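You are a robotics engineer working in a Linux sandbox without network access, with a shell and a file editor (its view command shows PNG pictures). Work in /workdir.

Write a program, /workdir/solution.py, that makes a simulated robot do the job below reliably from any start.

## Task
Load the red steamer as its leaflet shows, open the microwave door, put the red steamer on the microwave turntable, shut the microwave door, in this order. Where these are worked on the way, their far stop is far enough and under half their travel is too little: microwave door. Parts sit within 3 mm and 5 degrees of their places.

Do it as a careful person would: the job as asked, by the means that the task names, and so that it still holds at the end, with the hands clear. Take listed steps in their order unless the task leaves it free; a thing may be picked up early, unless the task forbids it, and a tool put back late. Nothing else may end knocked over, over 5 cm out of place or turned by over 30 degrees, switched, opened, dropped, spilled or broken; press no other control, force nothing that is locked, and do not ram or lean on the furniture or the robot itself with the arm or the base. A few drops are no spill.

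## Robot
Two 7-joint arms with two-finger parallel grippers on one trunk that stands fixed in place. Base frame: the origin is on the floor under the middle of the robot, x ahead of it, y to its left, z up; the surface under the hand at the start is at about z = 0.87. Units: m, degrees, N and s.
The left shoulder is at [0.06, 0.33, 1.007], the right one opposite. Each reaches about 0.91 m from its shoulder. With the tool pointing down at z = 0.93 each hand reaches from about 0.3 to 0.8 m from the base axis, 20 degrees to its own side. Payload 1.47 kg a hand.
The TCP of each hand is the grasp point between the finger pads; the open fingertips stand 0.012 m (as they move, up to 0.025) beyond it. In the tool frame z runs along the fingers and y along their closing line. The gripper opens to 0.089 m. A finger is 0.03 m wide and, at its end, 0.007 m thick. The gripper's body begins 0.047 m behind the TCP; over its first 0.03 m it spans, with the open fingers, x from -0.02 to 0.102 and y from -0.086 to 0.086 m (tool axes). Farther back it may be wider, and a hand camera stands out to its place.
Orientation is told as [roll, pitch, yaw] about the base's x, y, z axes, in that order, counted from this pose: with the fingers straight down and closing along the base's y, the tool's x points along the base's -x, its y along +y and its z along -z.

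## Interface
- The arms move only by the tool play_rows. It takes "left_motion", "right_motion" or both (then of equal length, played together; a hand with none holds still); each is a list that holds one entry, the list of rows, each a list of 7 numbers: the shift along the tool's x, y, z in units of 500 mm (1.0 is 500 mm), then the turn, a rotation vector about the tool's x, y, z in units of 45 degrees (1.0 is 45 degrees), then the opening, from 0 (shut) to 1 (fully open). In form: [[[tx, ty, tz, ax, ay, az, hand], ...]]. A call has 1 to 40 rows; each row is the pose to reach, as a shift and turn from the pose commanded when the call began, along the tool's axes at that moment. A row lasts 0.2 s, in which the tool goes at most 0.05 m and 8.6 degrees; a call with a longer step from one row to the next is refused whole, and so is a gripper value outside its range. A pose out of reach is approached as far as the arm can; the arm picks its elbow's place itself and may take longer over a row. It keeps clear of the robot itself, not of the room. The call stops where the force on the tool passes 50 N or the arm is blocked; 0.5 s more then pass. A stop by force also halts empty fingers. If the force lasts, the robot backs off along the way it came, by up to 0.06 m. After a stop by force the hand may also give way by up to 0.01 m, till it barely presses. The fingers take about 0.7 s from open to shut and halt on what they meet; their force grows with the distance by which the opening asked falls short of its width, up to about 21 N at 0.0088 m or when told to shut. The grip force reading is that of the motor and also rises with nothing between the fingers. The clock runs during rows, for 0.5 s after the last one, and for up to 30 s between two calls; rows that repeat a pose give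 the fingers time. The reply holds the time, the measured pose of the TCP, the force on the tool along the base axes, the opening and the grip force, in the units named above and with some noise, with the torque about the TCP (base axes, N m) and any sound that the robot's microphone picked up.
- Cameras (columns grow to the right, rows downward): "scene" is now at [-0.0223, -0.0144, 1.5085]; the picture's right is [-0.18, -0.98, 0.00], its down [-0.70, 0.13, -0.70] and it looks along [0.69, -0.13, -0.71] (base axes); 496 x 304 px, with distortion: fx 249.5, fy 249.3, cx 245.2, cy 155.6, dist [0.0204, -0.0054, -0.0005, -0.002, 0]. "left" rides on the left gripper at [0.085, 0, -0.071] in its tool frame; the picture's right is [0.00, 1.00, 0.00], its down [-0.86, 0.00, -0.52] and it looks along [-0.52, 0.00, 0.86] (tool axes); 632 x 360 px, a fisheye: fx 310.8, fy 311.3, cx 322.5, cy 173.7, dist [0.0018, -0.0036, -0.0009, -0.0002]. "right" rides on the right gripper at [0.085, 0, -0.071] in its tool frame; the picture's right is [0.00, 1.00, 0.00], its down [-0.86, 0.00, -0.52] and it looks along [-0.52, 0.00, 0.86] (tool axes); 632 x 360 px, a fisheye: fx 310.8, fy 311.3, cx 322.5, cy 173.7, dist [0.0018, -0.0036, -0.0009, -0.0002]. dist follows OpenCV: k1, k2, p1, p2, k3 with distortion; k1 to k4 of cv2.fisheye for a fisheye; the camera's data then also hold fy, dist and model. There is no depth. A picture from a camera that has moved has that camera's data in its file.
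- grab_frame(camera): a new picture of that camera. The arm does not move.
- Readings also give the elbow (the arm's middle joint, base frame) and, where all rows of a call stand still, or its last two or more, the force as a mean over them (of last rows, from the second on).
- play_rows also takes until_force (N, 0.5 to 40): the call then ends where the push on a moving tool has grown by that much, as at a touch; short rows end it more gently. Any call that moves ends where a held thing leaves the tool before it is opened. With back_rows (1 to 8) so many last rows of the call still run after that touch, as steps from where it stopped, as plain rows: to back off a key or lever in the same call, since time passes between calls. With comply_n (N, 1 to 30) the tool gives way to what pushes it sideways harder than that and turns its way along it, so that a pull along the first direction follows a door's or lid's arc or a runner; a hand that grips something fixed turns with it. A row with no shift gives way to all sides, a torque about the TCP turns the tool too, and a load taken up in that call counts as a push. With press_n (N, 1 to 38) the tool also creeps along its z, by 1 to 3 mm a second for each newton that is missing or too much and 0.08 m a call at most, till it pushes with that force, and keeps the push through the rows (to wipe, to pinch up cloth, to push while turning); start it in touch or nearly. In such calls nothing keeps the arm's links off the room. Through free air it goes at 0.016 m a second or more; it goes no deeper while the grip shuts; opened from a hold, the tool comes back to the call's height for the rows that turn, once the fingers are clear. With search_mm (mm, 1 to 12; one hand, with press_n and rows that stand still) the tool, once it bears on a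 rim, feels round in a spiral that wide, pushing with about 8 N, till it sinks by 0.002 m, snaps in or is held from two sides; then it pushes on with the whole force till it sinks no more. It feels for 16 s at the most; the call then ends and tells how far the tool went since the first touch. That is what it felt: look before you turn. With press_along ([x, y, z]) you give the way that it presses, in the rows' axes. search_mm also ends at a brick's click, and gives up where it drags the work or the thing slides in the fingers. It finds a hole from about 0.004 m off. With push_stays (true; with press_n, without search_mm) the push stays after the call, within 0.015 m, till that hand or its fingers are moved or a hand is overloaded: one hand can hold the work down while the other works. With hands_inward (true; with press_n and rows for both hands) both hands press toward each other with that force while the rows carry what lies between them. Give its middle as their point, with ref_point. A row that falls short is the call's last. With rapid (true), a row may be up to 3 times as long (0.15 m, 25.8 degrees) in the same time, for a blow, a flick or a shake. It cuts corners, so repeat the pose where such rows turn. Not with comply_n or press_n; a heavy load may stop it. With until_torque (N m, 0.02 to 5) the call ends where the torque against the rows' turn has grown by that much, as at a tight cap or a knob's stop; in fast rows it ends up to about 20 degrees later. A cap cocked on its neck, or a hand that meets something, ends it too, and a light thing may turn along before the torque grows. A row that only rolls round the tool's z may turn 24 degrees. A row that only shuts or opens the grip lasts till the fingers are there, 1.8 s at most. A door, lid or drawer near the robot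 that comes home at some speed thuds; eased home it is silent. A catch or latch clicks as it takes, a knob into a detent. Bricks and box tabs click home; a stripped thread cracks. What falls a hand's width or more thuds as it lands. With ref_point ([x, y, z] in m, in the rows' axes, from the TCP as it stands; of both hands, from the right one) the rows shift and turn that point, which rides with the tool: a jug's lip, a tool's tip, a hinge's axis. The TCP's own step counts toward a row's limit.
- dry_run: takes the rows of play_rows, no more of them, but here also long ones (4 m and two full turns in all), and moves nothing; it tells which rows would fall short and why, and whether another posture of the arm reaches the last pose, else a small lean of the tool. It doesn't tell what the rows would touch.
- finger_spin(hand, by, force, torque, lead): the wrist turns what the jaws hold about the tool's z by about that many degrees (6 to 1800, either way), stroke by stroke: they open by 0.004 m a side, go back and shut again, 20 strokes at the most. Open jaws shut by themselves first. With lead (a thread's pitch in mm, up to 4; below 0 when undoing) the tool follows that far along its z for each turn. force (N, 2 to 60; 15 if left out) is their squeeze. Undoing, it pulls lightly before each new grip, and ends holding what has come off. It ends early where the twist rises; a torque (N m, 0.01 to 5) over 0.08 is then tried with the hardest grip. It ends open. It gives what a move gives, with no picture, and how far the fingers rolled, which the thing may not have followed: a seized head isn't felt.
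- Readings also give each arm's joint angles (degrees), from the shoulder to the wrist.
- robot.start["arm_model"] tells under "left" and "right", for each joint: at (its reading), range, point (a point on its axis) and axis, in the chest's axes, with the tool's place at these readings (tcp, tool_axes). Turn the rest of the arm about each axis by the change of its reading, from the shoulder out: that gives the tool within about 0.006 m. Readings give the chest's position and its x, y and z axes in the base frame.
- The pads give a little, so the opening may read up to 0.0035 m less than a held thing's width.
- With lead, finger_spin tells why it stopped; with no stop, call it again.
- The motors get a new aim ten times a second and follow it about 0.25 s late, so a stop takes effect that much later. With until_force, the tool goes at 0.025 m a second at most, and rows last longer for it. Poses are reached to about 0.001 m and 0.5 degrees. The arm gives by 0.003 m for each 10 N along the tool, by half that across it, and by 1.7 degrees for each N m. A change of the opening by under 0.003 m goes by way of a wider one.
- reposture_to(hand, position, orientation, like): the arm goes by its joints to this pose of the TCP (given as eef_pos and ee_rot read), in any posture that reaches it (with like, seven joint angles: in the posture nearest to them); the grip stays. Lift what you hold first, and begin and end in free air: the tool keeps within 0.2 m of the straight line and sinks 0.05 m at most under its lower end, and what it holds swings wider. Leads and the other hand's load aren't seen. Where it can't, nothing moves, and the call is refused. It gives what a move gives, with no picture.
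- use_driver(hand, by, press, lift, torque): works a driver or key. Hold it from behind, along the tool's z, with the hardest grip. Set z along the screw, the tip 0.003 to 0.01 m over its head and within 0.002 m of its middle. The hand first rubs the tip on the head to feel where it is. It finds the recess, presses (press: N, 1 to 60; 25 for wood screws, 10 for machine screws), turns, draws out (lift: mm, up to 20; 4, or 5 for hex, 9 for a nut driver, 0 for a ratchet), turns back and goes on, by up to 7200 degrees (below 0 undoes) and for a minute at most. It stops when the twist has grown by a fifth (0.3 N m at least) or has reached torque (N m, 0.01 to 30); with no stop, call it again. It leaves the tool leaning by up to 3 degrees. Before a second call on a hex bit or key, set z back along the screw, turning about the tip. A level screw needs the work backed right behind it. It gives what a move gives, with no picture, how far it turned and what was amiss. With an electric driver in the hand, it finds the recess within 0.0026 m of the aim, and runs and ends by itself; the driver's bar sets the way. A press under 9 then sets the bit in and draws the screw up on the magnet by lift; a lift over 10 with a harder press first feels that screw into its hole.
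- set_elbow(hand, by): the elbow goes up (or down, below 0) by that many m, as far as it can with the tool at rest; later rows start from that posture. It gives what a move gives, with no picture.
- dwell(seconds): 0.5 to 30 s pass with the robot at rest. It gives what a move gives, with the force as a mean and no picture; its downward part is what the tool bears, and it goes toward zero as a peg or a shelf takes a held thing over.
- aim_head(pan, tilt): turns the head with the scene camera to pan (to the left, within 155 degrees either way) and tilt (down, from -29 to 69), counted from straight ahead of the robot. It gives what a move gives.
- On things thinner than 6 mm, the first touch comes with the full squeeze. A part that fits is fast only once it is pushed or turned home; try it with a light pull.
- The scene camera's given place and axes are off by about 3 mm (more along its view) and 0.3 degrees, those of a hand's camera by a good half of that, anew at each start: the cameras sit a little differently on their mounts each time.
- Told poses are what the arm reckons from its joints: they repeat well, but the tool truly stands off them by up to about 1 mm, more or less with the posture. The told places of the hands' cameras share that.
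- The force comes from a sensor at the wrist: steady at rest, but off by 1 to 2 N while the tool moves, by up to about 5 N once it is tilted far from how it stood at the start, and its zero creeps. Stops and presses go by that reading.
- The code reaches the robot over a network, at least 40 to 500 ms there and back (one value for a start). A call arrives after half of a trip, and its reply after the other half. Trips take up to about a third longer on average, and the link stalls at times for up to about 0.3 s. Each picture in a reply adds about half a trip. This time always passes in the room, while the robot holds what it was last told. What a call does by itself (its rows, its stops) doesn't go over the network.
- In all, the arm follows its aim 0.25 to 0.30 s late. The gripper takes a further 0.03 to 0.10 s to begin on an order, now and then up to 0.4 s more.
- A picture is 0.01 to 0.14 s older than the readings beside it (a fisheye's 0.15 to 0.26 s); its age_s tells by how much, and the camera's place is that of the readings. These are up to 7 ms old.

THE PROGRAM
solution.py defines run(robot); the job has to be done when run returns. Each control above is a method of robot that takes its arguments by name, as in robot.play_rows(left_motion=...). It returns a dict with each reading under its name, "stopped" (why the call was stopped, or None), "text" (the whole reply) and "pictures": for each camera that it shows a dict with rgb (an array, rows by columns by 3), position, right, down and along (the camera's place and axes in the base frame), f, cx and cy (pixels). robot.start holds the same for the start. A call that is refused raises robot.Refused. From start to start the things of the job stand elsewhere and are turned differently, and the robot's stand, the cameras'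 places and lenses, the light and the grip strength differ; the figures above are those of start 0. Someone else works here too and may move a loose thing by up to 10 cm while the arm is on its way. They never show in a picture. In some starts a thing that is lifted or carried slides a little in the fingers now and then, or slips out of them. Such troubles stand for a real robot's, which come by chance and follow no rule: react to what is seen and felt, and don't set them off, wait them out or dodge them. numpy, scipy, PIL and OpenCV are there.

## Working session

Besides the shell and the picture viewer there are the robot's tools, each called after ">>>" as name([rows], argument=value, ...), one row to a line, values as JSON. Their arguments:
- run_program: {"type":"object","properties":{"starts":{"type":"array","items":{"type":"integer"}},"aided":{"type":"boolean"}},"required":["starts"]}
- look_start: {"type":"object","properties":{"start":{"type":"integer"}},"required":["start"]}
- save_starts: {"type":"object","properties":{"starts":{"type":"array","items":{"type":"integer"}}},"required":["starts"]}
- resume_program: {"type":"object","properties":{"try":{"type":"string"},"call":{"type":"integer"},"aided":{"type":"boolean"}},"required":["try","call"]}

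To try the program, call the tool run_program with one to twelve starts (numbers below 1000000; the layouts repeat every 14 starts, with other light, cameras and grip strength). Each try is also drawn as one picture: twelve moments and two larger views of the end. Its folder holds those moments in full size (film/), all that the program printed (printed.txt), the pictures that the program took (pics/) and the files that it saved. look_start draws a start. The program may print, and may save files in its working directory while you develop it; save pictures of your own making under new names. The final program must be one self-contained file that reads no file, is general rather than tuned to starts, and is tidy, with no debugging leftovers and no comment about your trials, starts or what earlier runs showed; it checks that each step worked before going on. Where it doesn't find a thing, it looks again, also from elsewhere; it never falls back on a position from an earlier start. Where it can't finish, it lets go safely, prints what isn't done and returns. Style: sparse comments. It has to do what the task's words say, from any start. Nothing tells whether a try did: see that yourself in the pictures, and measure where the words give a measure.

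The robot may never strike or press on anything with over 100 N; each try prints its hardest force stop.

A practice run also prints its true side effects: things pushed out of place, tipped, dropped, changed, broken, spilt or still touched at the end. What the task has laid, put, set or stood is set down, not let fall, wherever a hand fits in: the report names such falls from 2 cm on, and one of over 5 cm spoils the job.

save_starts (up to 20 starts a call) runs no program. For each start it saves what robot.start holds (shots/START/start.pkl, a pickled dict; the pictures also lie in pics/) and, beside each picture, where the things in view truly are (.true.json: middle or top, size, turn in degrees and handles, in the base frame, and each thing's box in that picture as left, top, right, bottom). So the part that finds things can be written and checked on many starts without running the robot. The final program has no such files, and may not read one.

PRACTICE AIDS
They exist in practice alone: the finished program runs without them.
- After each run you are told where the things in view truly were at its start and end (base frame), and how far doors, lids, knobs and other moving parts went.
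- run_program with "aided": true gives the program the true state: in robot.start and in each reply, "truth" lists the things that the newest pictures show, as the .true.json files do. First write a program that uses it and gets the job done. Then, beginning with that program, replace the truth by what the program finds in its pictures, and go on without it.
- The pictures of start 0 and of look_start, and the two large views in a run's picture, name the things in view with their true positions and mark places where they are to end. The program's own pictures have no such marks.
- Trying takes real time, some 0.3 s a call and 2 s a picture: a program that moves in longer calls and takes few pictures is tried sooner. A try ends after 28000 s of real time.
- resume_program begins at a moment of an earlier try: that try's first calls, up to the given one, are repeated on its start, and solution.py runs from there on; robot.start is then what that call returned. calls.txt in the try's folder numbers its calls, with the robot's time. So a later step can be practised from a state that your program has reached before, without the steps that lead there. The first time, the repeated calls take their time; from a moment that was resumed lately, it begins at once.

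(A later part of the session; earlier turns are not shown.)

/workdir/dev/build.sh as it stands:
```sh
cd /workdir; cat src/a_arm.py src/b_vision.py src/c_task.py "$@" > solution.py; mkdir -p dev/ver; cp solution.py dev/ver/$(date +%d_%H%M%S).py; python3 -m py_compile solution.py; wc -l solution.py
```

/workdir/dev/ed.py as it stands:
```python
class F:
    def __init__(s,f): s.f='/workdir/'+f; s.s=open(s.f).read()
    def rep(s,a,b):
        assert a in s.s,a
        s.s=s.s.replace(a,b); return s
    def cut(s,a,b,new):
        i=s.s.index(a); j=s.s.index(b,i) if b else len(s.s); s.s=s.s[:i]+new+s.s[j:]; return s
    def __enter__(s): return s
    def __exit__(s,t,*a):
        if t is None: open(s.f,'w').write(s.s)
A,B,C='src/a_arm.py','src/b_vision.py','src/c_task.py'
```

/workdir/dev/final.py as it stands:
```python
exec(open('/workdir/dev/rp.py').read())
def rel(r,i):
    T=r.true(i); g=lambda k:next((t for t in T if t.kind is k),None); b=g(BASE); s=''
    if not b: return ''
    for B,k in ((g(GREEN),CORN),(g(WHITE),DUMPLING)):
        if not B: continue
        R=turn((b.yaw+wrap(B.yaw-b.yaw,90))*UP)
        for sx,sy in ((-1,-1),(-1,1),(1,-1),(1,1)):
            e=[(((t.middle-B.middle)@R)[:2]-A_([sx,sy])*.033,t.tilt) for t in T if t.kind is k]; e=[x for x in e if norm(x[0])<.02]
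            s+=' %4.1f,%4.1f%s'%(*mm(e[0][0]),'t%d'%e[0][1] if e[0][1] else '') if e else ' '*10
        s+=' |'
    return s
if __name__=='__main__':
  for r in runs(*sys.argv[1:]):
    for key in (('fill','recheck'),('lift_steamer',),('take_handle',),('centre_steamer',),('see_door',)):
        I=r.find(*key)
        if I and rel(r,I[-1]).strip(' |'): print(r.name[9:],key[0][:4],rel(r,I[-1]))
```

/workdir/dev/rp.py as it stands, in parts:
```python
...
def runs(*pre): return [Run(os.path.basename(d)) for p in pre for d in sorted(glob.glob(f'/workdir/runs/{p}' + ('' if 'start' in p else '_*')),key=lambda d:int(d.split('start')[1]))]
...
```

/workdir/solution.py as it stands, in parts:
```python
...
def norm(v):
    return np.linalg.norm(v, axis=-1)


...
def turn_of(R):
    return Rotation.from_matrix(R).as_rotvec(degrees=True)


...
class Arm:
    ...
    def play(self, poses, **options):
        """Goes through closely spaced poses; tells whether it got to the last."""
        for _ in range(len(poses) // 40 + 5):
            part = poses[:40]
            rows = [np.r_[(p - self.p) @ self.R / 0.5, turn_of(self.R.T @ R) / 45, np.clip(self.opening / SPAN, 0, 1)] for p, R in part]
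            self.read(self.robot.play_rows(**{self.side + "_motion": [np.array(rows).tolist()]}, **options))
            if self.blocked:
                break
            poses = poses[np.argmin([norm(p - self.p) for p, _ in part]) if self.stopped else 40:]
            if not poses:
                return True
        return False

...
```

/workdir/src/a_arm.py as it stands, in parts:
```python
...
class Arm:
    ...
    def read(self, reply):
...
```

```bash
cd /workdir && export OMP_NUM_THREADS=1; python3 dev/story.py 048 | sed 's/rePTLo/+/g; s/\(TL\)\{3,\}/TL*/g' | cut -c1-260; python3 dev/final.py 048 | grep -E "fill|see_" | cut -c1-120; python3 - <<'EOF'
exec(open('/workdir/dev/rp.py').read())
for r in runs('048'):
    for i,(n,w,kw,rep) in enumerate(r.log):
        if 'glide' in w: print(r.name[-3:],i,round(rep['time_s']-r.log[i-1][3]['time_s'],1),rep['right_eef_pos'],rep['right_width'],rep['right_gripper_force'],(rep.get('stopped') or '')[22:50],rep['text'].partition('heard')[2][:8].split('\n')[0])
EOF
```

```text
048_start171  |prepare@0 .Secmg |place_base@41 eePTLoe |add_layer@69 ePTLol |fill@97 ++++r |add_layer@211 ePTLol |fill@240 ++++r |add_layer@351 ePTLol |add_plug@380 rePTL[snap@402]or |open_door@409 .Ud.D.d |carry_in@444 r. |centre_steamer@465 . |shut_door@477 
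048_start191  |prepare@0 .Secmg |place_base@40 eeePTLoe |add_layer@71 ePTLol |fill@98 ++rePreePTLo+r |add_layer@225 ePTLol |fill@254 ++++r |add_layer@370 ePTLol |add_plug@401 rePTL[snap@424]or |open_door@431 .Ud.D.d |carry_in@470 r. |centre_steamer@492 . |shut
048_start196  |prepare@0 .Secmg |place_base@39 ePTLoe |add_layer@66 ePTLol |fill@97 rePTL*orPTLo+++r |add_layer@276 ePTLol |fill@305 ++++r |add_layer@419 ePTLol |add_plug@448 rePTL[snap@469]or |open_door@476 .Ud.D.d |carry_in@512 r. |centre_steamer@534 . |shut
048_start203  |prepare@0 .Secmg |place_base@41 ePTLoe |add_layer@70 ePTLol |fill@100 +rPTLo+rePTL*o+r |add_layer@280 ePTLol |fill@310 rePreePTLo++++r |add_layer@473 ePTLol |add_plug@501 rePTL[snap@525]or |open_door@532 .Ud.D.d |carry_in@566 r. |centre_steamer@
171 fill  -0.0, 0.0 -1.0, 1.0 -0.0, 0.0  0.0,-1.0 |  2.0,-1.0 -0.0,-1.0  0.0,-1.0  1.0,-1.0 |
191 fill  -1.0, 0.0 -1.0, 0.0  0.0,-1.0  1.0, 1.0 |  1.0,-2.0  1.0,-1.0  1.0,-1.0  1.0,-2.0 |
191 see_  -0.8,-1.2 -0.7,-0.5 -0.1,-1.3  0.4, 0.3 |  0.5,-0.7  0.2,-0.9            0.9,-1.0 |
196 fill   0.0,-1.0  0.0,-1.0 -1.0, 0.0 -0.0, 0.0 |  0.0, 0.0 -1.0, 0.0 -1.0, 0.0 -1.0, 0.0 |
196 see_   0.5,-0.7  0.2,-0.9 -0.6,-0.0  0.4, 0.3 |  0.5,-0.7  0.6, 0.0 -0.6,-0.0           |
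203 fill  -1.0, 1.0 -1.0, 1.0 -2.0, 1.0 -1.0, 0.0 | -1.0, 0.0 -0.0, 0.0 -1.0, 1.0 -1.0, 0.0 |
171 256 5.9 [0.321, -0.1838, 1.0518] 0.0329 0.9  
171 282 8.0 [0.2614, -0.2449, 1.0513] 0.0329 1.7  
171 310 7.3 [0.3212, -0.2439, 1.0511] 0.0329 1.1  
171 337 6.8 [0.2612, -0.1838, 1.0506] 0.0329 1.7  
191 270 4.9 [0.3228, -0.4441, 1.0519] 0.0324 0.7  
191 299 7.1 [0.2623, -0.3839, 1.0517] 0.0328 1.6  
191 327 5.3 [0.323, -0.3818, 1.0506] 0.0328 1.7  
196 320 5.1 [0.3287, -0.2813, 1.0505] 0.0328 1.5  
196 348 5.5 [0.2682, -0.3437, 1.0507] 0.0328 1.1  
196 377 5.8 [0.3282, -0.3408, 1.0517] 0.0328 1.6  
196 405 6.0 [0.268, -0.2818, 1.0519] 0.0328 0.9  
203 376 6.7 [0.3785, -0.1293, 1.0513] 0.0325 1.4  
203 402 5.4 [0.318, -0.1891, 1.0507] 0.0328 1.1  
203 430 5.0 [0.3784, -0.1892, 1.0522] 0.0325 1.5  
203 459 7.2 [0.3193, -0.1291, 1.051] 0.0328 1.8  
```

```bash
cd /workdir && python3 - <<'EOF'
exec(open('/workdir/dev/ed.py').read())
with F(A) as f:
    f.rep('''            poses = poses[np.argmin([norm(p - self.p) for p, _ in part]) if self.stopped else 40:]
''','''            nearest = np.argmin([norm(p - self.p) + 0.001 * norm(turn_of(self.R.T @ R)) for p, R in part])
            poses = poses[nearest if self.stopped else 40:]
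''')
EOF
sh dev/build.sh && cp solution.py dev/final_049.py && md5sum solution.py && diff dev/final_045.py solution.py; grep -cE "truth|pickle|imwrite" solution.py
```

```text
1520 solution.py
7941842e7eb4b49d4f03b4da79496e37  solution.py
252c252,253
<             poses = poses[np.argmin([norm(p - self.p) for p, _ in part]) if self.stopped else 40:]
---
>             nearest = np.argmin([norm(p - self.p) + 0.001 * norm(turn_of(self.R.T @ R)) for p, R in part])
>             poses = poses[nearest if self.stopped else 40:]
377a379,385
>     def glide(self, way, onward):
>         """Goes steadily along straight legs if they are clear and this posture suits them; tells whether it did."""
>         poses = [pose for leg in zip((self.pose, *way), (*way, way[-1])) for pose in between(*leg, 0.016, 6)]
>         p, R = map(np.array, zip(*poses))
>         balls = np.concatenate([hand_balls(p, R, self.width), moved(self.load, p, R)], 1)
>         return clearance(balls, self.room()).min() > 0.004 and self.plan([self.pose, *way, *onward], self.q[None]) and self.play(poses)
> 
1092a1101,1107
>     def low_ways(self, goal):
>         """Ways to a pose that keep low and over the counter, so that what slips out stays within reach."""
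>         arm, beside = self.right, self.top.middle + self.site[1] @ (0.03, 0.125, 0)
>         if (norm((arm.p - self.top.middle)[:2]) < HALF) == (norm((goal[0] - self.top.middle)[:2]) < HALF):
>             return [[goal], [(goal[0], arm.R), goal]]
>         return [[(at(beside, arm.p[2]), R), (at(beside, goal[0][2]), goal[1]), goal] for R in (goal[1], arm.R)]
> 
1098a1114
>         onward = above, release, backed(release, 0.06)
1100,1101c1116,1118
<         if self.holding(kind):
<             arm.travel(*lookouts, above, release, backed(release, 0.06))
---
>         there = kind is DUMPLING and self.stack and any(arm.glide(way, onward) for way in self.low_ways(above))
>         if self.holding(kind) and not there:
>             arm.travel(*lookouts, *onward)
0
```

>>> run_program(starts=[211,212,213,214,215,216,217,218,219,220,221,222])

```text
start 211: the program ran to its end; ended at 933 s after 522 calls; force stops 0; side effects: none; picture: runs/049_start211/film.png
truly, at the start (base frame, m): red steamer middle [0.343, -0.339, 0.885], turned -88.0 degrees; green steamer basket middle [0.347, -0.526, 0.899], turned -92.0 degrees; corn piece middle [0.489, -0.245, 0.89], turned 23.0 degrees; corn piece middle [0.625, -0.258, 0.89], turned -32.0 degrees; corn piece middle [0.624, -0.381, 0.89], turned -40.0 degrees; corn piece middle [0.668, -0.476, 0.886], turned -90.0 degrees; white steamer basket middle [0.342, -0.696, 0.899], turned -92.0 degrees; dumpling middle [0.555, -0.234, 0.889], turned -90.0 degrees; dumpling middle [0.555, -0.295, 0.889], turned -90.0 degrees; dumpling middle [0.734, -0.308, 0.885], turned -170.0 degrees; dumpling middle [0.555, -0.417, 0.889], turned -90.0 degrees; red steamer lid middle [0.337, -0.866, 0.888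], turned -92.0 degrees; white vent plug middle [0.485, -0.314, 0.887], turned 17.0 degrees; microwave door middle [0.638, 0.154, 1.039], turned to 0.0 degrees (shut 0.0, open 100.0); one key middle [0.615, -0.066, 1.076], slid to -0.0 (shut 0.0, open 0.001); power level key middle [0.615, -0.08, 1.096], slid to -0.0 (shut 0.0, open 0.001)
truly, at the end (base frame, m): red steamer middle [0.77, 0.148, 0.963], turned -66.0 degrees; green steamer basket middle [0.79, 0.157, 0.997], turned 23.0 degrees; corn piece middle [0.772, 0.113, 0.998], turned 77.0 degrees; corn piece middle [0.807, 0.201, 0.998], turned 35.0 degrees; corn piece middle [0.833, 0.139, 0.998], turned 119.0 degrees; corn piece middle [0.747, 0.174, 0.998], turned 127.0 degrees; white steamer basket middle [0.79, 0.156, 1.041], turned 113.0 degrees; dumpling middle [0.806, 0.199, 1.041], turned -35.0 degrees; dumpling middle [0.746, 0.172, 1.041], turned 54.0 degrees; dumpling middle [0.833, 0.138, 1.041], turned 23.0 degrees; white vent plug middle [0.789, 0.156, 1.089], turned 129.0 degrees; microwave door middle [0.638, 0.154, 1.039], turned to 0.0 degrees (shut 0.0, open 100.0); long steamer tray middle [0.342, -0.696, 0.876], turned -92.0 degrees; mug middle [0.53, -0.54, 0.917], turned -125.0 degrees; mug middle [0.545, -0.68, 0.917], turned 160.0 degrees
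truly, parts that move: microwave door turns from 0 (shut) to 100 (open) degrees: 0 at the start, 0 to 99.1 on the way, 0 at the end; one key slides from 0 (shut) to 1 (open) mm: -0 at the start, -0 to -0 on the way, -0 at the end; power level key slides from 0 (shut) to 1 (open) mm: -0 at the start, -0 to -0 on the way, -0 at the end; reheat key slides from 0 (shut) to 1 (open) mm: -0 at the start, -0 to -0 on the way, -0 at the end; hot drink key slides from 0 (shut) to 1 (open) mm: -0 at the start, -0 to -0 on the way, -0 at the end; four key slides from 0 (shut) to 1 (open) mm: -0 at the start, -0 to -0 on the way, -0 at the end; eight key slides from 0 (shut) to 1 (open) mm: -0 at the start, -0 to -0 on the way, -0 at the end; seven key slides from 0 (shut) to 1 (open) mm: -0 at the start, -0 to -0 on the way, -0 at the end
Done.

start 212: the program ran to its end; ended at 1050 s after 530 calls; force stops 0; side effects: none; picture: runs/049_start212/film.png
truly, at the start (base frame, m): red steamer middle [0.347, -0.366, 0.885], turned -93.0 degrees; green steamer basket middle [0.368, -0.577, 0.899], turned 89.0 degrees; corn piece middle [0.737, -0.47, 0.886], turned -96.0 degrees; corn piece middle [0.748, -0.238, 0.886], turned -134.0 degrees; corn piece middle [0.615, -0.356, 0.89], turned -90.0 degrees; corn piece middle [0.615, -0.417, 0.89], turned -90.0 degrees; white steamer basket middle [0.347, -0.731, 0.899], turned -91.0 degrees; dumpling middle [0.527, -0.239, 0.889], turned 55.0 degrees; dumpling middle [0.739, -0.321, 0.885], turned -131.0 degrees; dumpling middle [0.555, -0.356, 0.889], turned -90.0 degrees; dumpling middle [0.555, -0.417, 0.889], turned -90.0 degrees; red steamer lid middle [0.345, -0.901, 0.888], turned -91.0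 degrees; white vent plug middle [0.489, -0.177, 0.883], turned 132.0 degrees; microwave door middle [0.638, 0.154, 1.039], turned to 0.0 degrees (shut 0.0, open 100.0); one key middle [0.615, -0.066, 1.076], slid to -0.0 (shut 0.0, open 0.001); power level key middle [0.615, -0.08, 1.096], slid to -0.0 (shut 0.0, open 0.001)
truly, at the end (base frame, m): red steamer middle [0.772, 0.146, 0.963], turned -66.0 degrees; green steamer basket middle [0.792, 0.154, 0.997], turned -156.0 degrees; corn piece middle [0.808, 0.198, 0.998], turned -12.0 degrees; corn piece middle [0.774, 0.111, 0.999], turned -21.0 degrees; corn piece middle [0.835, 0.137, 0.998], turned 128.0 degrees; white steamer basket middle [0.791, 0.155, 1.041], turned 114.0 degrees; dumpling middle [0.807, 0.199, 1.041], turned 108.0 degrees; dumpling middle [0.748, 0.172, 1.041], turned 84.0 degrees; dumpling middle [0.834, 0.138, 1.041], turned 23.0 degrees; white vent plug middle [0.792, 0.155, 1.089], turned -144.0 degrees; microwave door middle [0.638, 0.154, 1.039], turned to 0.0 degrees (shut 0.0, open 100.0); long steamer tray middle [0.347, -0.731, 0.876], turned -91.0 degrees; mug middle [0.53, -0.54, 0.917], turned -125.0 degrees; mug middle [0.545, -0.68, 0.917], turned 160.0 degrees
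truly, parts that move: microwave door turns from 0 (shut) to 100 (open) degrees: 0 at the start, 0 to 99.4 on the way, 0 at the end; one key slides from 0 (shut) to 1 (open) mm: -0 at the start, -0 to -0 on the way, -0 at the end; power level key slides from 0 (shut) to 1 (open) mm: -0 at the start, -0 to -0 on the way, -0 at the end; reheat key slides from 0 (shut) to 1 (open) mm: -0 at the start, -0 to -0 on the way, -0 at the end; hot drink key slides from 0 (shut) to 1 (open) mm: -0 at the start, -0 to -0 on the way, -0 at the end; four key slides from 0 (shut) to 1 (open) mm: -0 at the start, -0 to -0 on the way, -0 at the end; eight key slides from 0 (shut) to 1 (open) mm: -0 at the start, -0 to -0 on the way, -0 at the end; ready meal key slides from 0 (shut) to 1 (open) mm: -0 at the start, -0 to -0 on the way, -0 at the end
Done.

start 213: the program ran to its end; ended at 951 s after 503 calls; force stops 0; side effects: none; picture: runs/049_start213/film.png
truly, at the start (base frame, m): red steamer middle [0.298, -0.242, 0.885], turned -90.0 degrees; green steamer basket middle [0.314, -0.483, 0.899], turned -90.0 degrees; corn piece middle [0.611, -0.127, 0.89], turned -94.0 degrees; corn piece middle [0.607, -0.187, 0.89], turned -94.0 degrees; corn piece middle [0.543, -0.209, 0.89], turned -110.0 degrees; corn piece middle [0.702, -0.366, 0.886], turned -165.0 degrees; white steamer basket middle [0.315, -0.653, 0.899], turned -90.0 degrees; dumpling middle [0.551, -0.123, 0.889], turned -94.0 degrees; dumpling middle [0.726, -0.266, 0.885], turned -170.0 degrees; dumpling middle [0.701, -0.167, 0.885], turned 106.0 degrees; dumpling middle [0.601, -0.297, 0.889], turned -41.0 degrees; red steamer lid middle [0.316, -0.823, 0.888], turned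 -90.0 degrees; white vent plug middle [0.476, -0.112, 0.887], turned 168.0 degrees; microwave door middle [0.638, 0.254, 1.039], turned to 0.0 degrees (shut 0.0, open 100.0); power level key middle [0.615, 0.02, 1.096], slid to -0.0 (shut 0.0, open 0.001); one key middle [0.615, 0.034, 1.076], slid to -0.0 (shut 0.0, open 0.001)
truly, at the end (base frame, m): red steamer middle [0.772, 0.246, 0.963], turned -66.0 degrees; green steamer basket middle [0.792, 0.254, 0.997], turned 24.0 degrees; white steamer basket middle [0.793, 0.254, 1.041], turned 114.0 degrees; red steamer lid middle [0.794, 0.253, 1.074], turned 114.0 degrees; white vent plug middle [0.794, 0.253, 1.089], turned -78.0 degrees; microwave door middle [0.638, 0.254, 1.039], turned to 0.0 degrees (shut 0.0, open 100.0); long steamer tray middle [0.315, -0.653, 0.876], turned -90.0 degrees; mug middle [0.545, -0.58, 0.917], turned 160.0 degrees; mug middle [0.53, -0.44, 0.917], turned -125.0 degrees; cereal bowl middle [0.565, -0.75, 0.904], turned -90.0 degrees
truly, parts that move: microwave door turns from 0 (shut) to 100 (open) degrees: 0 at the start, 0 to 99.2 on the way, 0 at the end; power level key slides from 0 (shut) to 1 (open) mm: -0 at the start, -0 to -0 on the way, -0 at the end; one key slides from 0 (shut) to 1 (open) mm: -0 at the start, -0 to -0 on the way, -0 at the end; reheat key slides from 0 (shut) to 1 (open) mm: -0 at the start, -0 to -0 on the way, -0 at the end; hot drink key slides from 0 (shut) to 1 (open) mm: -0 at the start, -0 to -0 on the way, -0 at the end; four key slides from 0 (shut) to 1 (open) mm: -0 at the start, -0 to -0 on the way, -0 at the end; nine key slides from 0 (shut) to 1 (open) mm: -0 at the start, -0 to -0 on the way, -0 at the end; six key slides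 from 0 (shut) to 1 (open) mm: -0 at the start, -0 to -0 on the way, -0 at the end
Done.

start 214: the program ran to its end; ended at 971 s after 527 calls; force stops 0; side effects: none; picture: runs/049_start214/film.png
truly, at the start (base frame, m): red steamer middle [0.297, -0.345, 0.885], turned -88.0 degrees; green steamer basket middle [0.299, -0.535, 0.899], turned -89.0 degrees; corn piece middle [0.724, -0.371, 0.886], turned -103.0 degrees; corn piece middle [0.613, -0.294, 0.89], turned -90.0 degrees; corn piece middle [0.738, -0.226, 0.886], turned 54.0 degrees; corn piece middle [0.493, -0.43, 0.89], turned 78.0 degrees; white steamer basket middle [0.302, -0.705, 0.899], turned -89.0 degrees; dumpling middle [0.553, -0.233, 0.889], turned -90.0 degrees; dumpling middle [0.553, -0.294, 0.889], turned -90.0 degrees; dumpling middle [0.738, -0.459, 0.885], turned 115.0 degrees; dumpling middle [0.553, -0.416, 0.889], turned -90.0 degrees; red steamer lid middle [0.304, -0.875, 0.888], turned -89.0 degrees; white vent plug middle [0.536, -0.341, 0.887], turned -90.0 degrees; microwave door middle [0.638, 0.154, 1.039], turned to 0.0 degrees (shut 0.0, open 100.0); power level key middle [0.615, -0.08, 1.096], slid to -0.0 (shut 0.0, open 0.001); one key middle [0.615, -0.066, 1.076], slid to -0.0 (shut 0.0, open 0.001)
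truly, at the end (base frame, m): red steamer middle [0.773, 0.149, 0.963], turned -69.0 degrees; green steamer basket middle [0.794, 0.157, 0.997], turned 22.0 degrees; corn piece middle [0.812, 0.2, 0.998], turned -37.0 degrees; corn piece middle [0.837, 0.139, 0.998], turned 67.0 degrees; corn piece middle [0.775, 0.115, 0.998], turned 25.0 degrees; white steamer basket middle [0.793, 0.157, 1.041], turned 112.0 degrees; dumpling middle [0.811, 0.2, 1.041], turned -38.0 degrees; dumpling middle [0.752, 0.176, 1.041], turned 22.0 degrees; dumpling middle [0.774, 0.115, 1.041], turned 16.0 degrees; dumpling middle [0.837, 0.139, 1.041], turned 22.0 degrees; white vent plug middle [0.793, 0.157, 1.089], turned 22.0 degrees; microwave door middle [0.638, 0.154, 1.039], turned to 0.0 degrees (shut 0.0, open 100.0); long steamer tray middle [0.302, -0.705, 0.876], turned -89.0 degrees; mug middle [0.53, -0.54, 0.917], turned -125.0 degrees; mug middle [0.545, -0.68, 0.917], turned 160.0 degrees
truly, parts that move: microwave door turns from 0 (shut) to 100 (open) degrees: 0 at the start, 0 to 99.4 on the way, 0 at the end; power level key slides from 0 (shut) to 1 (open) mm: -0 at the start, -0 to -0 on the way, -0 at the end; one key slides from 0 (shut) to 1 (open) mm: -0 at the start, -0 to -0 on the way, -0 at the end; reheat key slides from 0 (shut) to 1 (open) mm: -0 at the start, -0 to -0 on the way, -0 at the end; hot drink key slides from 0 (shut) to 1 (open) mm: -0 at the start, -0 to -0 on the way, -0 at the end; oats key slides from 0 (shut) to 1 (open) mm: -0 at the start, -0 to -0 on the way, -0 at the end; soup key slides from 0 (shut) to 1 (open) mm: -0 at the start, -0 to -0 on the way, -0 at the end; four key slides from 0 (shut) to 1 (open) mm: -0 at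 the start, -0 to -0 on the way, -0 at the end
Done.

start 215: the program ran to its end; ended at 926 s after 519 calls; force stops 0; side effects: none; picture: runs/049_start215/film.png
truly, at the start (base frame, m): red steamer middle [0.327, -0.304, 0.885], turned -93.0 degrees; green steamer basket middle [0.304, -0.481, 0.899], turned -91.0 degrees; corn piece middle [0.487, -0.293, 0.89], turned 25.0 degrees; corn piece middle [0.635, -0.141, 0.89], turned 150.0 degrees; corn piece middle [0.753, -0.215, 0.886], turned -157.0 degrees; corn piece middle [0.634, -0.321, 0.89], turned 17.0 degrees; white steamer basket middle [0.301, -0.651, 0.899], turned -91.0 degrees; dumpling middle [0.555, -0.134, 0.889], turned -90.0 degrees; dumpling middle [0.555, -0.195, 0.889], turned -90.0 degrees; dumpling middle [0.623, -0.228, 0.889], turned 165.0 degrees; dumpling middle [0.737, -0.301, 0.885], turned 14.0 degrees; red steamer lid middle [0.298, -0.821, 0.888], turned -91.0 degrees; white vent plug middle [0.474, -0.193, 0.887], turned 27.0 degrees; microwave door middle [0.638, 0.254, 1.039], turned to 0.0 degrees (shut 0.0, open 100.0); power level key middle [0.615, 0.02, 1.096], slid to -0.0 (shut 0.0, open 0.001); one key middle [0.615, 0.034, 1.076], slid to -0.0 (shut 0.0, open 0.001)
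truly, at the end (base frame, m): red steamer middle [0.771, 0.245, 0.963], turned -66.0 degrees; green steamer basket middle [0.792, 0.254, 0.997], turned 24.0 degrees; white steamer basket middle [0.792, 0.254, 1.041], turned 114.0 degrees; red steamer lid middle [0.792, 0.254, 1.074], turned 114.0 degrees; white vent plug middle [0.792, 0.254, 1.089], turned 156.0 degrees; microwave door middle [0.638, 0.254, 1.039], turned to 0.0 degrees (shut 0.0, open 100.0); microwave turntable top [0.792, 0.257, 0.948], turned -90.0 degrees; long steamer tray middle [0.301, -0.651, 0.876], turned -91.0 degrees; mug middle [0.545, -0.58, 0.917], turned 160.0 degrees; mug middle [0.53, -0.44, 0.917], turned -125.0 degrees; cereal bowl middle [0.565, -0.75, 0.904], turned -90.0 degrees
truly, parts that move: microwave door turns from 0 (shut) to 100 (open) degrees: 0 at the start, 0 to 99 on the way, 0 at the end; power level key slides from 0 (shut) to 1 (open) mm: -0 at the start, -0 to -0 on the way, -0 at the end; one key slides from 0 (shut) to 1 (open) mm: -0 at the start, -0 to -0 on the way, -0 at the end; reheat key slides from 0 (shut) to 1 (open) mm: -0 at the start, -0 to -0 on the way, -0 at the end; hot drink key slides from 0 (shut) to 1 (open) mm: -0 at the start, -0 to -0 on the way, -0 at the end; four key slides from 0 (shut) to 1 (open) mm: -0 at the start, -0 to -0 on the way, -0 at the end; nine key slides from 0 (shut) to 1 (open) mm: -0 at the start, -0 to -0 on the way, -0 at the end; eight key slides from 0 (shut) to 1 (open) mm: -0 at the start, -0 to -0 on the way, -0 at the end
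Done.

start 216: the program ran to its end; ended at 1109 s after 568 calls; force stops 0; side effects: none; picture: runs/049_start216/film.png
truly, at the start (base frame, m): red steamer middle [0.321, -0.249, 0.885], turned -91.0 degrees; green steamer basket middle [0.303, -0.44, 0.899], turned -86.0 degrees; corn piece middle [0.493, -0.123, 0.89], turned 126.0 degrees; corn piece middle [0.743, -0.26, 0.886], turned 169.0 degrees; corn piece middle [0.495, -0.322, 0.89], turned 12.0 degrees; corn piece middle [0.615, -0.317, 0.89], turned -90.0 degrees; white steamer basket middle [0.299, -0.598, 0.899], turned 93.0 degrees; dumpling middle [0.555, -0.133, 0.889], turned -90.0 degrees; dumpling middle [0.705, -0.187, 0.885], turned -10.0 degrees; dumpling middle [0.575, -0.222, 0.889], turned 18.0 degrees; dumpling middle [0.555, -0.316, 0.889], turned -90.0 degrees; red steamer lid middle [0.323, -0.78, 0.888], turned -86.0 degrees; white vent plug middle [0.63, -0.142, 0.887], turned -48.0 degrees; microwave door middle [0.638, 0.254, 1.039], turned to 0.0 degrees (shut 0.0, open 100.0); power level key middle [0.615, 0.02, 1.096], slid to -0.0 (shut 0.0, open 0.001); one key middle [0.615, 0.034, 1.076], slid to -0.0 (shut 0.0, open 0.001)
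truly, at the end (base frame, m): red steamer middle [0.775, 0.248, 0.963], turned -66.0 degrees; green steamer basket middle [0.796, 0.257, 0.997], turned 24.0 degrees; white steamer basket middle [0.795, 0.257, 1.041], turned -66.0 degrees; red steamer lid middle [0.795, 0.258, 1.074], turned 114.0 degrees; white vent plug middle [0.795, 0.258, 1.089], turned 81.0 degrees; microwave door middle [0.638, 0.254, 1.039], turned to 0.0 degrees (shut 0.0, open 100.0); microwave turntable top [0.792, 0.257, 0.948], turned -90.0 degrees; long steamer tray middle [0.313, -0.61, 0.876], turned -86.0 degrees; mug middle [0.545, -0.58, 0.917], turned 160.0 degrees; mug middle [0.53, -0.44, 0.917], turned -125.0 degrees; cereal bowl middle [0.565, -0.75, 0.904], turned -90.0 degrees
truly, parts that move: microwave door turns from 0 (shut) to 100 (open) degrees: 0 at the start, 0 to 99.3 on the way, 0 at the end; power level key slides from 0 (shut) to 1 (open) mm: -0 at the start, -0 to -0 on the way, -0 at the end; one key slides from 0 (shut) to 1 (open) mm: -0 at the start, -0 to -0 on the way, -0 at the end; reheat key slides from 0 (shut) to 1 (open) mm: -0 at the start, -0 to -0 on the way, -0 at the end; hot drink key slides from 0 (shut) to 1 (open) mm: -0 at the start, -0 to -0 on the way, -0 at the end; four key slides from 0 (shut) to 1 (open) mm: -0 at the start, -0 to -0 on the way, -0 at the end; nine key slides from 0 (shut) to 1 (open) mm: -0 at the start, -0 to -0 on the way, -0 at the end; eight key slides from 0 (shut) to 1 (open) mm: -0 at the start, -0 to -0 on the way, -0 at the end
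Done.

start 217: the program ran to its end; ended at 1321 s after 607 calls; force stops 0; side effects: none; picture: runs/049_start217/film.png
truly, at the start (base frame, m): red steamer middle [0.355, -0.241, 0.885], turned -91.0 degrees; green steamer basket middle [0.363, -0.424, 0.899], turned -89.0 degrees; corn piece middle [0.732, -0.201, 0.886], turned 77.0 degrees; corn piece middle [0.681, -0.125, 0.89], turned -165.0 degrees; corn piece middle [0.792, -0.087, 0.886], turned -46.0 degrees; corn piece middle [0.742, -0.33, 0.886], turned -175.0 degrees; white steamer basket middle [0.367, -0.594, 0.899], turned -89.0 degrees; dumpling middle [0.56, -0.103, 0.889], turned 66.0 degrees; dumpling middle [0.751, -0.269, 0.885], turned 106.0 degrees; dumpling middle [0.571, -0.192, 0.889], turned 50.0 degrees; dumpling middle [0.605, -0.267, 0.889], turned -90.0 degrees; red steamer lid middle [0.371, -0.764, 0.888], turned -89.0 degrees; white vent plug middle [0.5, -0.266, 0.883], turned 63.0 degrees; microwave door middle [0.688, 0.304, 1.039], turned to 0.0 degrees (shut 0.0, open 100.0); power level key middle [0.665, 0.07, 1.096], slid to -0.0 (shut 0.0, open 0.001); reheat key middle [0.664, 0.033, 1.094], slid to -0.0 (shut 0.0, open 0.001)
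truly, at the end (base frame, m): red steamer middle [0.82, 0.299, 0.963], turned -67.0 degrees; green steamer basket middle [0.84, 0.308, 0.997], turned 23.0 degrees; white steamer basket middle [0.841, 0.309, 1.041], turned 113.0 degrees; red steamer lid middle [0.841, 0.309, 1.074], turned 113.0 degrees; white vent plug middle [0.841, 0.308, 1.089], turned -169.0 degrees; microwave door middle [0.688, 0.304, 1.039], turned to 0.0 degrees (shut 0.0, open 100.0); microwave turntable top [0.842, 0.307, 0.948], turned -90.0 degrees; long steamer tray middle [0.367, -0.594, 0.876], turned -89.0 degrees; mug middle [0.595, -0.53, 0.917], turned 160.0 degrees; cereal bowl middle [0.615, -0.7, 0.904], turned -90.0 degrees; mug middle [0.58, -0.39, 0.917], turned -125.0 degrees
truly, parts that move: microwave door turns from 0 (shut) to 100 (open) degrees: 0 at the start, 0 to 99.9 on the way, 0 at the end; power level key slides from 0 (shut) to 1 (open) mm: -0 at the start, -0 to -0 on the way, -0 at the end; reheat key slides from 0 (shut) to 1 (open) mm: -0 at the start, -0 to -0 on the way, -0 at the end; hot drink key slides from 0 (shut) to 1 (open) mm: -0 at the start, -0 to -0 on the way, -0 at the end; one key slides from 0 (shut) to 1 (open) mm: -0 at the start, -0 to -0 on the way, -0 at the end; four key slides from 0 (shut) to 1 (open) mm: -0 at the start, -0 to -0 on the way, -0 at the end; nine key slides from 0 (shut) to 1 (open) mm: -0 at the start, -0 to -0 on the way, -0 at the end; six key slides from 0 (shut) to 1 (open) mm: -0 at the start, -0 to -0 on the way, -0 at the end
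Done.

start 218: the program ran to its end; ended at 960 s after 503 calls; force stops 0; side effects: none; picture: runs/049_start218/film.png
truly, at the start (base frame, m): red steamer middle [0.334, -0.265, 0.885], turned -87.0 degrees; green steamer basket middle [0.292, -0.451, 0.899], turned -89.0 degrees; corn piece middle [0.492, -0.289, 0.89], turned 131.0 degrees; corn piece middle [0.73, -0.106, 0.886], turned 37.0 degrees; corn piece middle [0.636, -0.323, 0.89], turned -150.0 degrees; corn piece middle [0.75, -0.309, 0.886], turned 67.0 degrees; white steamer basket middle [0.295, -0.621, 0.899], turned -89.0 degrees; dumpling middle [0.555, -0.133, 0.889], turned -90.0 degrees; dumpling middle [0.555, -0.194, 0.889], turned -90.0 degrees; dumpling middle [0.718, -0.188, 0.885], turned -55.0 degrees; dumpling middle [0.555, -0.316, 0.889], turned -90.0 degrees; red steamer lid middle [0.298, -0.791, 0.888], turned -89.0 degrees; white vent plug middle [0.515, -0.083, 0.883], turned -113.0 degrees; microwave door middle [0.638, 0.254, 1.039], turned to 0.0 degrees (shut 0.0, open 100.0); power level key middle [0.615, 0.02, 1.096], slid to -0.0 (shut 0.0, open 0.001); one key middle [0.615, 0.034, 1.076], slid to -0.0 (shut 0.0, open 0.001)
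truly, at the end (base frame, m): red steamer middle [0.775, 0.247, 0.963], turned -66.0 degrees; green steamer basket middle [0.795, 0.255, 0.997], turned 24.0 degrees; white steamer basket middle [0.794, 0.255, 1.041], turned 114.0 degrees; red steamer lid middle [0.794, 0.254, 1.074], turned 114.0 degrees; white vent plug middle [0.794, 0.254, 1.089], turned -30.0 degrees; microwave door middle [0.638, 0.254, 1.039], turned to 0.0 degrees (shut 0.0, open 100.0); long steamer tray middle [0.295, -0.621, 0.876], turned -89.0 degrees; mug middle [0.545, -0.58, 0.917], turned 160.0 degrees; mug middle [0.53, -0.44, 0.917], turned -125.0 degrees; cereal bowl middle [0.565, -0.75, 0.904], turned -90.0 degrees
truly, parts that move: microwave door turns from 0 (shut) to 100 (open) degrees: 0 at the start, 0 to 99.8 on the way, 0 at the end; power level key slides from 0 (shut) to 1 (open) mm: -0 at the start, -0 to -0 on the way, -0 at the end; one key slides from 0 (shut) to 1 (open) mm: -0 at the start, -0 to -0 on the way, -0 at the end; reheat key slides from 0 (shut) to 1 (open) mm: -0 at the start, -0 to -0 on the way, -0 at the end; hot drink key slides from 0 (shut) to 1 (open) mm: -0 at the start, -0 to -0 on the way, -0 at the end; four key slides from 0 (shut) to 1 (open) mm: -0 at the start, -0 to -0 on the way, -0 at the end; nine key slides from 0 (shut) to 1 (open) mm: -0 at the start, -0 to -0 on the way, -0 at the end; eight key slides from 0 (shut) to 1 (open) mm: -0 at the start, -0 to -0 on the way, -0 at the end
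Done.

start 219: the program ran to its end; ended at 1015 s after 555 calls; force stops 0; side effects: none; picture: runs/049_start219/film.png
truly, at the start (base frame, m): red steamer middle [0.343, -0.473, 0.885], turned -93.0 degrees; green steamer basket middle [0.318, -0.698, 0.899], turned -90.0 degrees; corn piece middle [0.717, -0.415, 0.886], turned 164.0 degrees; corn piece middle [0.615, -0.447, 0.89], turned 141.0 degrees; corn piece middle [0.745, -0.545, 0.886], turned 56.0 degrees; corn piece middle [0.615, -0.517, 0.89], turned -90.0 degrees; white steamer basket middle [0.317, -0.868, 0.899], turned -90.0 degrees; dumpling middle [0.751, -0.318, 0.885], turned 41.0 degrees; dumpling middle [0.555, -0.395, 0.889], turned -90.0 degrees; dumpling middle [0.555, -0.456, 0.889], turned -90.0 degrees; dumpling middle [0.555, -0.517, 0.889], turned -90.0 degrees; red steamer lid middle [0.316, -1.038, 0.888], turned -90.0 degrees; white vent plug middle [0.546, -0.332, 0.887], turned -169.0 degrees; microwave door middle [0.638, 0.054, 1.039], turned to 0.0 degrees (shut 0.0, open 100.0); microwave turntable top [0.792, 0.057, 0.948], turned -90.0 degrees; one key middle [0.615, -0.166, 1.076], slid to -0.0 (shut 0.0, open 0.001)
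truly, at the end (base frame, m): red steamer middle [0.774, 0.049, 0.963], turned -66.0 degrees; green steamer basket middle [0.793, 0.059, 0.997], turned 114.0 degrees; corn piece middle [0.749, 0.076, 0.999], turned -24.0 degrees; corn piece middle [0.837, 0.041, 0.998], turned -45.0 degrees; corn piece middle [0.809, 0.101, 0.998], turned 140.0 degrees; corn piece middle [0.776, 0.016, 0.998], turned -21.0 degrees; white steamer basket middle [0.792, 0.059, 1.041], turned 114.0 degrees; dumpling middle [0.808, 0.102, 1.041], turned -6.0 degrees; dumpling middle [0.775, 0.016, 1.041], turned 9.0 degrees; dumpling middle [0.75, 0.075, 1.041], turned 9.0 degrees; white vent plug middle [0.792, 0.059, 1.089], turned -70.0 degrees; microwave door middle [0.638, 0.054, 1.039], turned to 0.0 degrees (shut 0.0, open 100.0); microwave turntable top [0.792, 0.057, 0.948], turned -90.0 degrees; mug middle [0.53, -0.64, 0.917], turned -125.0 degrees; mug middle [0.545, -0.78, 0.917], turned 160.0 degrees; long steamer tray middle [0.317, -0.868, 0.876], turned -90.0 degrees
truly, parts that move: microwave door turns from 0 (shut) to 100 (open) degrees: 0 at the start, 0 to 99.1 on the way, 0 at the end; one key slides from 0 (shut) to 1 (open) mm: -0 at the start, -0 to -0 on the way, -0 at the end; reheat key slides from 0 (shut) to 1 (open) mm: -0 at the start, -0 to -0 on the way, -0 at the end; hot drink key slides from 0 (shut) to 1 (open) mm: -0 at the start, -0 to -0 on the way, -0 at the end; four key slides from 0 (shut) to 1 (open) mm: -0 at the start, -0 to -0 on the way, -0 at the end; power level key slides from 0 (shut) to 1 (open) mm: -0 at the start, -0 to -0 on the way, -0 at the end; seven key slides from 0 (shut) to 1 (open) mm: -0 at the start, -0 to -0 on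 the way, -0 at the end; ready meal key slides from 0 (shut) to 1 (open) mm: -0 at the start, -0 to -0 on the way, -0 at the end
Done.

start 220: the program ran to its end; ended at 1087 s after 545 calls; force stops 0; side effects: none; picture: runs/049_start220/film.png
truly, at the start (base frame, m): red steamer middle [0.355, -0.295, 0.885], turned -3.0 degrees; green steamer basket middle [0.391, -0.502, 0.899], turned -92.0 degrees; corn piece middle [0.559, -0.124, 0.886], turned 126.0 degrees; corn piece middle [0.767, -0.254, 0.886], turned -126.0 degrees; corn piece middle [0.544, -0.368, 0.89], turned 156.0 degrees; corn piece middle [0.665, -0.367, 0.89], turned -90.0 degrees; white steamer basket middle [0.386, -0.672, 0.899], turned -92.0 degrees; dumpling middle [0.605, -0.184, 0.889], turned -90.0 degrees; dumpling middle [0.605, -0.245, 0.889], turned -90.0 degrees; dumpling middle [0.605, -0.306, 0.889], turned -90.0 degrees; dumpling middle [0.605, -0.367, 0.889], turned -90.0 degrees; red steamer lid middle [0.381, -0.842, 0.888], turned -92.0 degrees; white vent plug middle [0.535, -0.206, 0.887], turned -29.0 degrees; microwave door middle [0.688, 0.204, 1.039], turned to 0.0 degrees (shut 0.0, open 100.0); microwave turntable top [0.842, 0.207, 0.948], turned -90.0 degrees; power level key middle [0.665, -0.03, 1.096], slid to -0.0 (shut 0.0, open 0.001)
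truly, at the end (base frame, m): red steamer middle [0.821, 0.199, 0.963], turned -67.0 degrees; green steamer basket middle [0.841, 0.208, 0.997], turned 23.0 degrees; corn piece middle [0.797, 0.226, 0.998], turned -62.0 degrees; corn piece middle [0.858, 0.251, 0.998], turned -57.0 degrees; corn piece middle [0.885, 0.191, 0.998], turned 74.0 degrees; corn piece middle [0.824, 0.166, 0.998], turned -22.0 degrees; white steamer basket middle [0.841, 0.208, 1.041], turned 113.0 degrees; dumpling middle [0.824, 0.164, 1.041], turned -37.0 degrees; dumpling middle [0.859, 0.251, 1.041], turned -37.0 degrees; dumpling middle [0.798, 0.226, 1.041], turned 53.0 degrees; dumpling middle [0.885, 0.19, 1.041], turned 23.0 degrees; white vent plug middle [0.842, 0.208, 1.089], turned 84.0 degrees; microwave door middle [0.688, 0.204, 1.039], turned to 0.0 degrees (shut 0.0, open 100.0); microwave turntable top [0.842, 0.207, 0.948], turned -90.0 degrees; long steamer tray middle [0.386, -0.672, 0.876], turned -92.0 degrees; mug middle [0.595, -0.63, 0.917], turned 160.0 degrees
truly, parts that move: microwave door turns from 0 (shut) to 100 (open) degrees: 0 at the start, 0 to 99.1 on the way, 0 at the end; power level key slides from 0 (shut) to 1 (open) mm: -0 at the start, -0 to -0 on the way, -0 at the end; reheat key slides from 0 (shut) to 1 (open) mm: -0 at the start, -0 to -0 on the way, -0 at the end; hot drink key slides from 0 (shut) to 1 (open) mm: -0 at the start, -0 to -0 on the way, -0 at the end; one key slides from 0 (shut) to 1 (open) mm: -0 at the start, -0 to -0 on the way, -0 at the end; eight key slides from 0 (shut) to 1 (open) mm: -0 at the start, -0 to -0 on the way, -0 at the end; oats key slides from 0 (shut) to 1 (open) mm: -0 at the start, -0 to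 -0 on the way, -0 at the end; baked potato key slides from 0 (shut) to 1 (open) mm: -0 at the start, -0 to -0 on the way, -0 at the end
Done.

start 221: the program ran to its end; ended at 1059 s after 511 calls; force stops 0; side effects: none; picture: runs/049_start221/film.png
truly, at the start (base frame, m): red steamer middle [0.328, -0.375, 0.885], turned -101.0 degrees; green steamer basket middle [0.311, -0.569, 0.899], turned -86.0 degrees; corn piece middle [0.569, -0.172, 0.886], turned 159.0 degrees; corn piece middle [0.631, -0.22, 0.89], turned 6.0 degrees; corn piece middle [0.756, -0.31, 0.886], turned -92.0 degrees; corn piece middle [0.615, -0.417, 0.89], turned -90.0 degrees; white steamer basket middle [0.323, -0.738, 0.899], turned -86.0 degrees; dumpling middle [0.505, -0.257, 0.889], turned 162.0 degrees; dumpling middle [0.613, -0.306, 0.889], turned -119.0 degrees; dumpling middle [0.513, -0.36, 0.889], turned -30.0 degrees; dumpling middle [0.555, -0.417, 0.889], turned -90.0 degrees; red steamer lid middle [0.334, -0.908, 0.888], turned -86.0 degrees; white vent plug middle [0.723, -0.453, 0.883], turned 70.0 degrees; microwave door middle [0.638, 0.154, 1.039], turned to 0.0 degrees (shut 0.0, open 100.0); microwave turntable top [0.792, 0.157, 0.948], turned -90.0 degrees; power level key middle [0.615, -0.08, 1.096], slid to -0.0 (shut 0.0, open 0.001)
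truly, at the end (base frame, m): red steamer middle [0.769, 0.143, 0.963], turned -67.0 degrees; green steamer basket middle [0.789, 0.152, 0.997], turned 113.0 degrees; corn piece middle [0.806, 0.195, 0.998], turned -118.0 degrees; corn piece middle [0.832, 0.136, 0.998], turned -150.0 degrees; corn piece middle [0.771, 0.11, 0.998], turned -22.0 degrees; white steamer basket middle [0.79, 0.153, 1.041], turned 113.0 degrees; dumpling middle [0.772, 0.11, 1.041], turned -145.0 degrees; dumpling middle [0.806, 0.196, 1.041], turned -52.0 degrees; dumpling middle [0.833, 0.136, 1.041], turned 128.0 degrees; dumpling middle [0.746, 0.171, 1.041], turned 112.0 degrees; red steamer lid middle [0.79, 0.153, 1.074], turned 113.0 degrees; white vent plug middle [0.79, 0.153, 1.089], turned -162.0 degrees; microwave door middle [0.638, 0.154, 1.039], turned to 0.0 degrees (shut 0.0, open 100.0); microwave turntable top [0.792, 0.157, 0.948], turned -90.0 degrees; long steamer tray middle [0.323, -0.738, 0.876], turned -86.0 degrees; mug middle [0.53, -0.54, 0.917], turned -125.0 degrees
truly, parts that move: microwave door turns from 0 (shut) to 100 (open) degrees: 0 at the start, 0 to 99.8 on the way, 0 at the end; power level key slides from 0 (shut) to 1 (open) mm: -0 at the start, -0 to -0 on the way, -0 at the end; reheat key slides from 0 (shut) to 1 (open) mm: -0 at the start, -0 to -0 on the way, -0 at the end; hot drink key slides from 0 (shut) to 1 (open) mm: -0 at the start, -0 to -0 on the way, -0 at the end; one key slides from 0 (shut) to 1 (open) mm: -0 at the start, -0 to -0 on the way, -0 at the end; eight key slides from 0 (shut) to 1 (open) mm: -0 at the start, -0 to -0 on the way, -0 at the end; oats key slides from 0 (shut) to 1 (open) mm: -0 at the start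, -0 to -0 on the way, -0 at the end; steam veg key slides from 0 (shut) to 1 (open) mm: -0 at the start, -0 to -0 on the way, -0 at the end
Done.

start 222: the program ran to its end; ended at 667 s after 418 calls; force stops 0; side effects: none; picture: runs/049_start222/film.png
truly, at the start (base frame, m): red steamer middle [0.314, -0.352, 0.885], turned -99.0 degrees; green steamer basket middle [0.302, -0.559, 0.899], turned -88.0 degrees; corn piece middle [0.707, -0.322, 0.886], turned -38.0 degrees; corn piece middle [0.615, -0.294, 0.89], turned -90.0 degrees; corn piece middle [0.615, -0.355, 0.89], turned -90.0 degrees; corn piece middle [0.615, -0.416, 0.89], turned -90.0 degrees; white steamer basket middle [0.308, -0.729, 0.899], turned -88.0 degrees; dumpling middle [0.555, -0.233, 0.889], turned -90.0 degrees; dumpling middle [0.722, -0.427, 0.885], turned 91.0 degrees; dumpling middle [0.555, -0.355, 0.889], turned -90.0 degrees; dumpling middle [0.555, -0.416, 0.889], turned -90.0 degrees; red steamer lid middle [0.315, -0.899, 0.888], turned -88.0 degrees; white vent plug middle [0.43, -0.336, 0.883], turned 72.0 degrees; microwave door middle [0.638, 0.154, 1.039], turned to 0.0 degrees (shut 0.0, open 100.0); power level key middle [0.615, -0.08, 1.096], slid to -0.0 (shut 0.0, open 0.001); one key middle [0.615, -0.066, 1.076], slid to -0.0 (shut 0.0, open 0.001)
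truly, at the end (base frame, m): red steamer middle [0.296, -0.291, 0.885], turned -180.0 degrees; green steamer basket middle [0.296, -0.312, 0.919], turned 1.0 degrees; corn piece middle [0.33, -0.279, 0.92], turned 7.0 degrees; corn piece middle [0.33, -0.345, 0.92], turned -104.0 degrees; corn piece middle [0.264, -0.345, 0.92], turned -77.0 degrees; corn piece middle [0.263, -0.279, 0.92], turned -134.0 degrees; white steamer basket middle [0.296, -0.312, 0.963], turned 1.0 degrees; dumpling middle [0.387, -0.355, 0.888], turned -37.0 degrees; dumpling middle [0.33, -0.345, 0.963], turned 61.0 degrees; dumpling middle [0.329, -0.28, 0.963], turned -44.0 degrees; dumpling middle [0.264, -0.345, 0.963], turned -84.0 degrees; red steamer lid middle [0.315, -0.899, 0.888], turned -88.0 degrees; white vent plug middle [0.503, -0.122, 0.883], turned 21.0 degrees; microwave door middle [0.638, 0.154, 1.039], turned to 0.0 degrees (shut 0.0, open 100.0); long steamer tray middle [0.308, -0.729, 0.876], turned -88.0 degrees; mug middle [0.53, -0.54, 0.917], turned -125.0 degrees
truly, parts that move: microwave door turns from 0 (shut) to 100 (open) degrees: 0 at the start, 0 to 0 on the way, 0 at the end; power level key slides from 0 (shut) to 1 (open) mm: -0 at the start, -0 to -0 on the way, -0 at the end; one key slides from 0 (shut) to 1 (open) mm: -0 at the start, -0 to -0 on the way, -0 at the end; reheat key slides from 0 (shut) to 1 (open) mm: -0 at the start, -0 to -0 on the way, -0 at the end; hot drink key slides from 0 (shut) to 1 (open) mm: -0 at the start, -0 to -0 on the way, -0 at the end; oats key slides from 0 (shut) to 1 (open) mm: -0 at the start, -0 to -0 on the way, -0 at the end; soup key slides from 0 (shut) to 1 (open) mm: -0 at the start, -0 to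 -0 on the way, -0 at the end; three key slides from 0 (shut) to 1 (open) mm: -0 at the start, -0 to -0 on the way, -0 at the end
Stopped: the hand can't get at the dumpling. Not done: put the dumplings in, put the lid on, push the vent plug in, open the door, put the steamer in, centre it on the turntable, shut the door.
```

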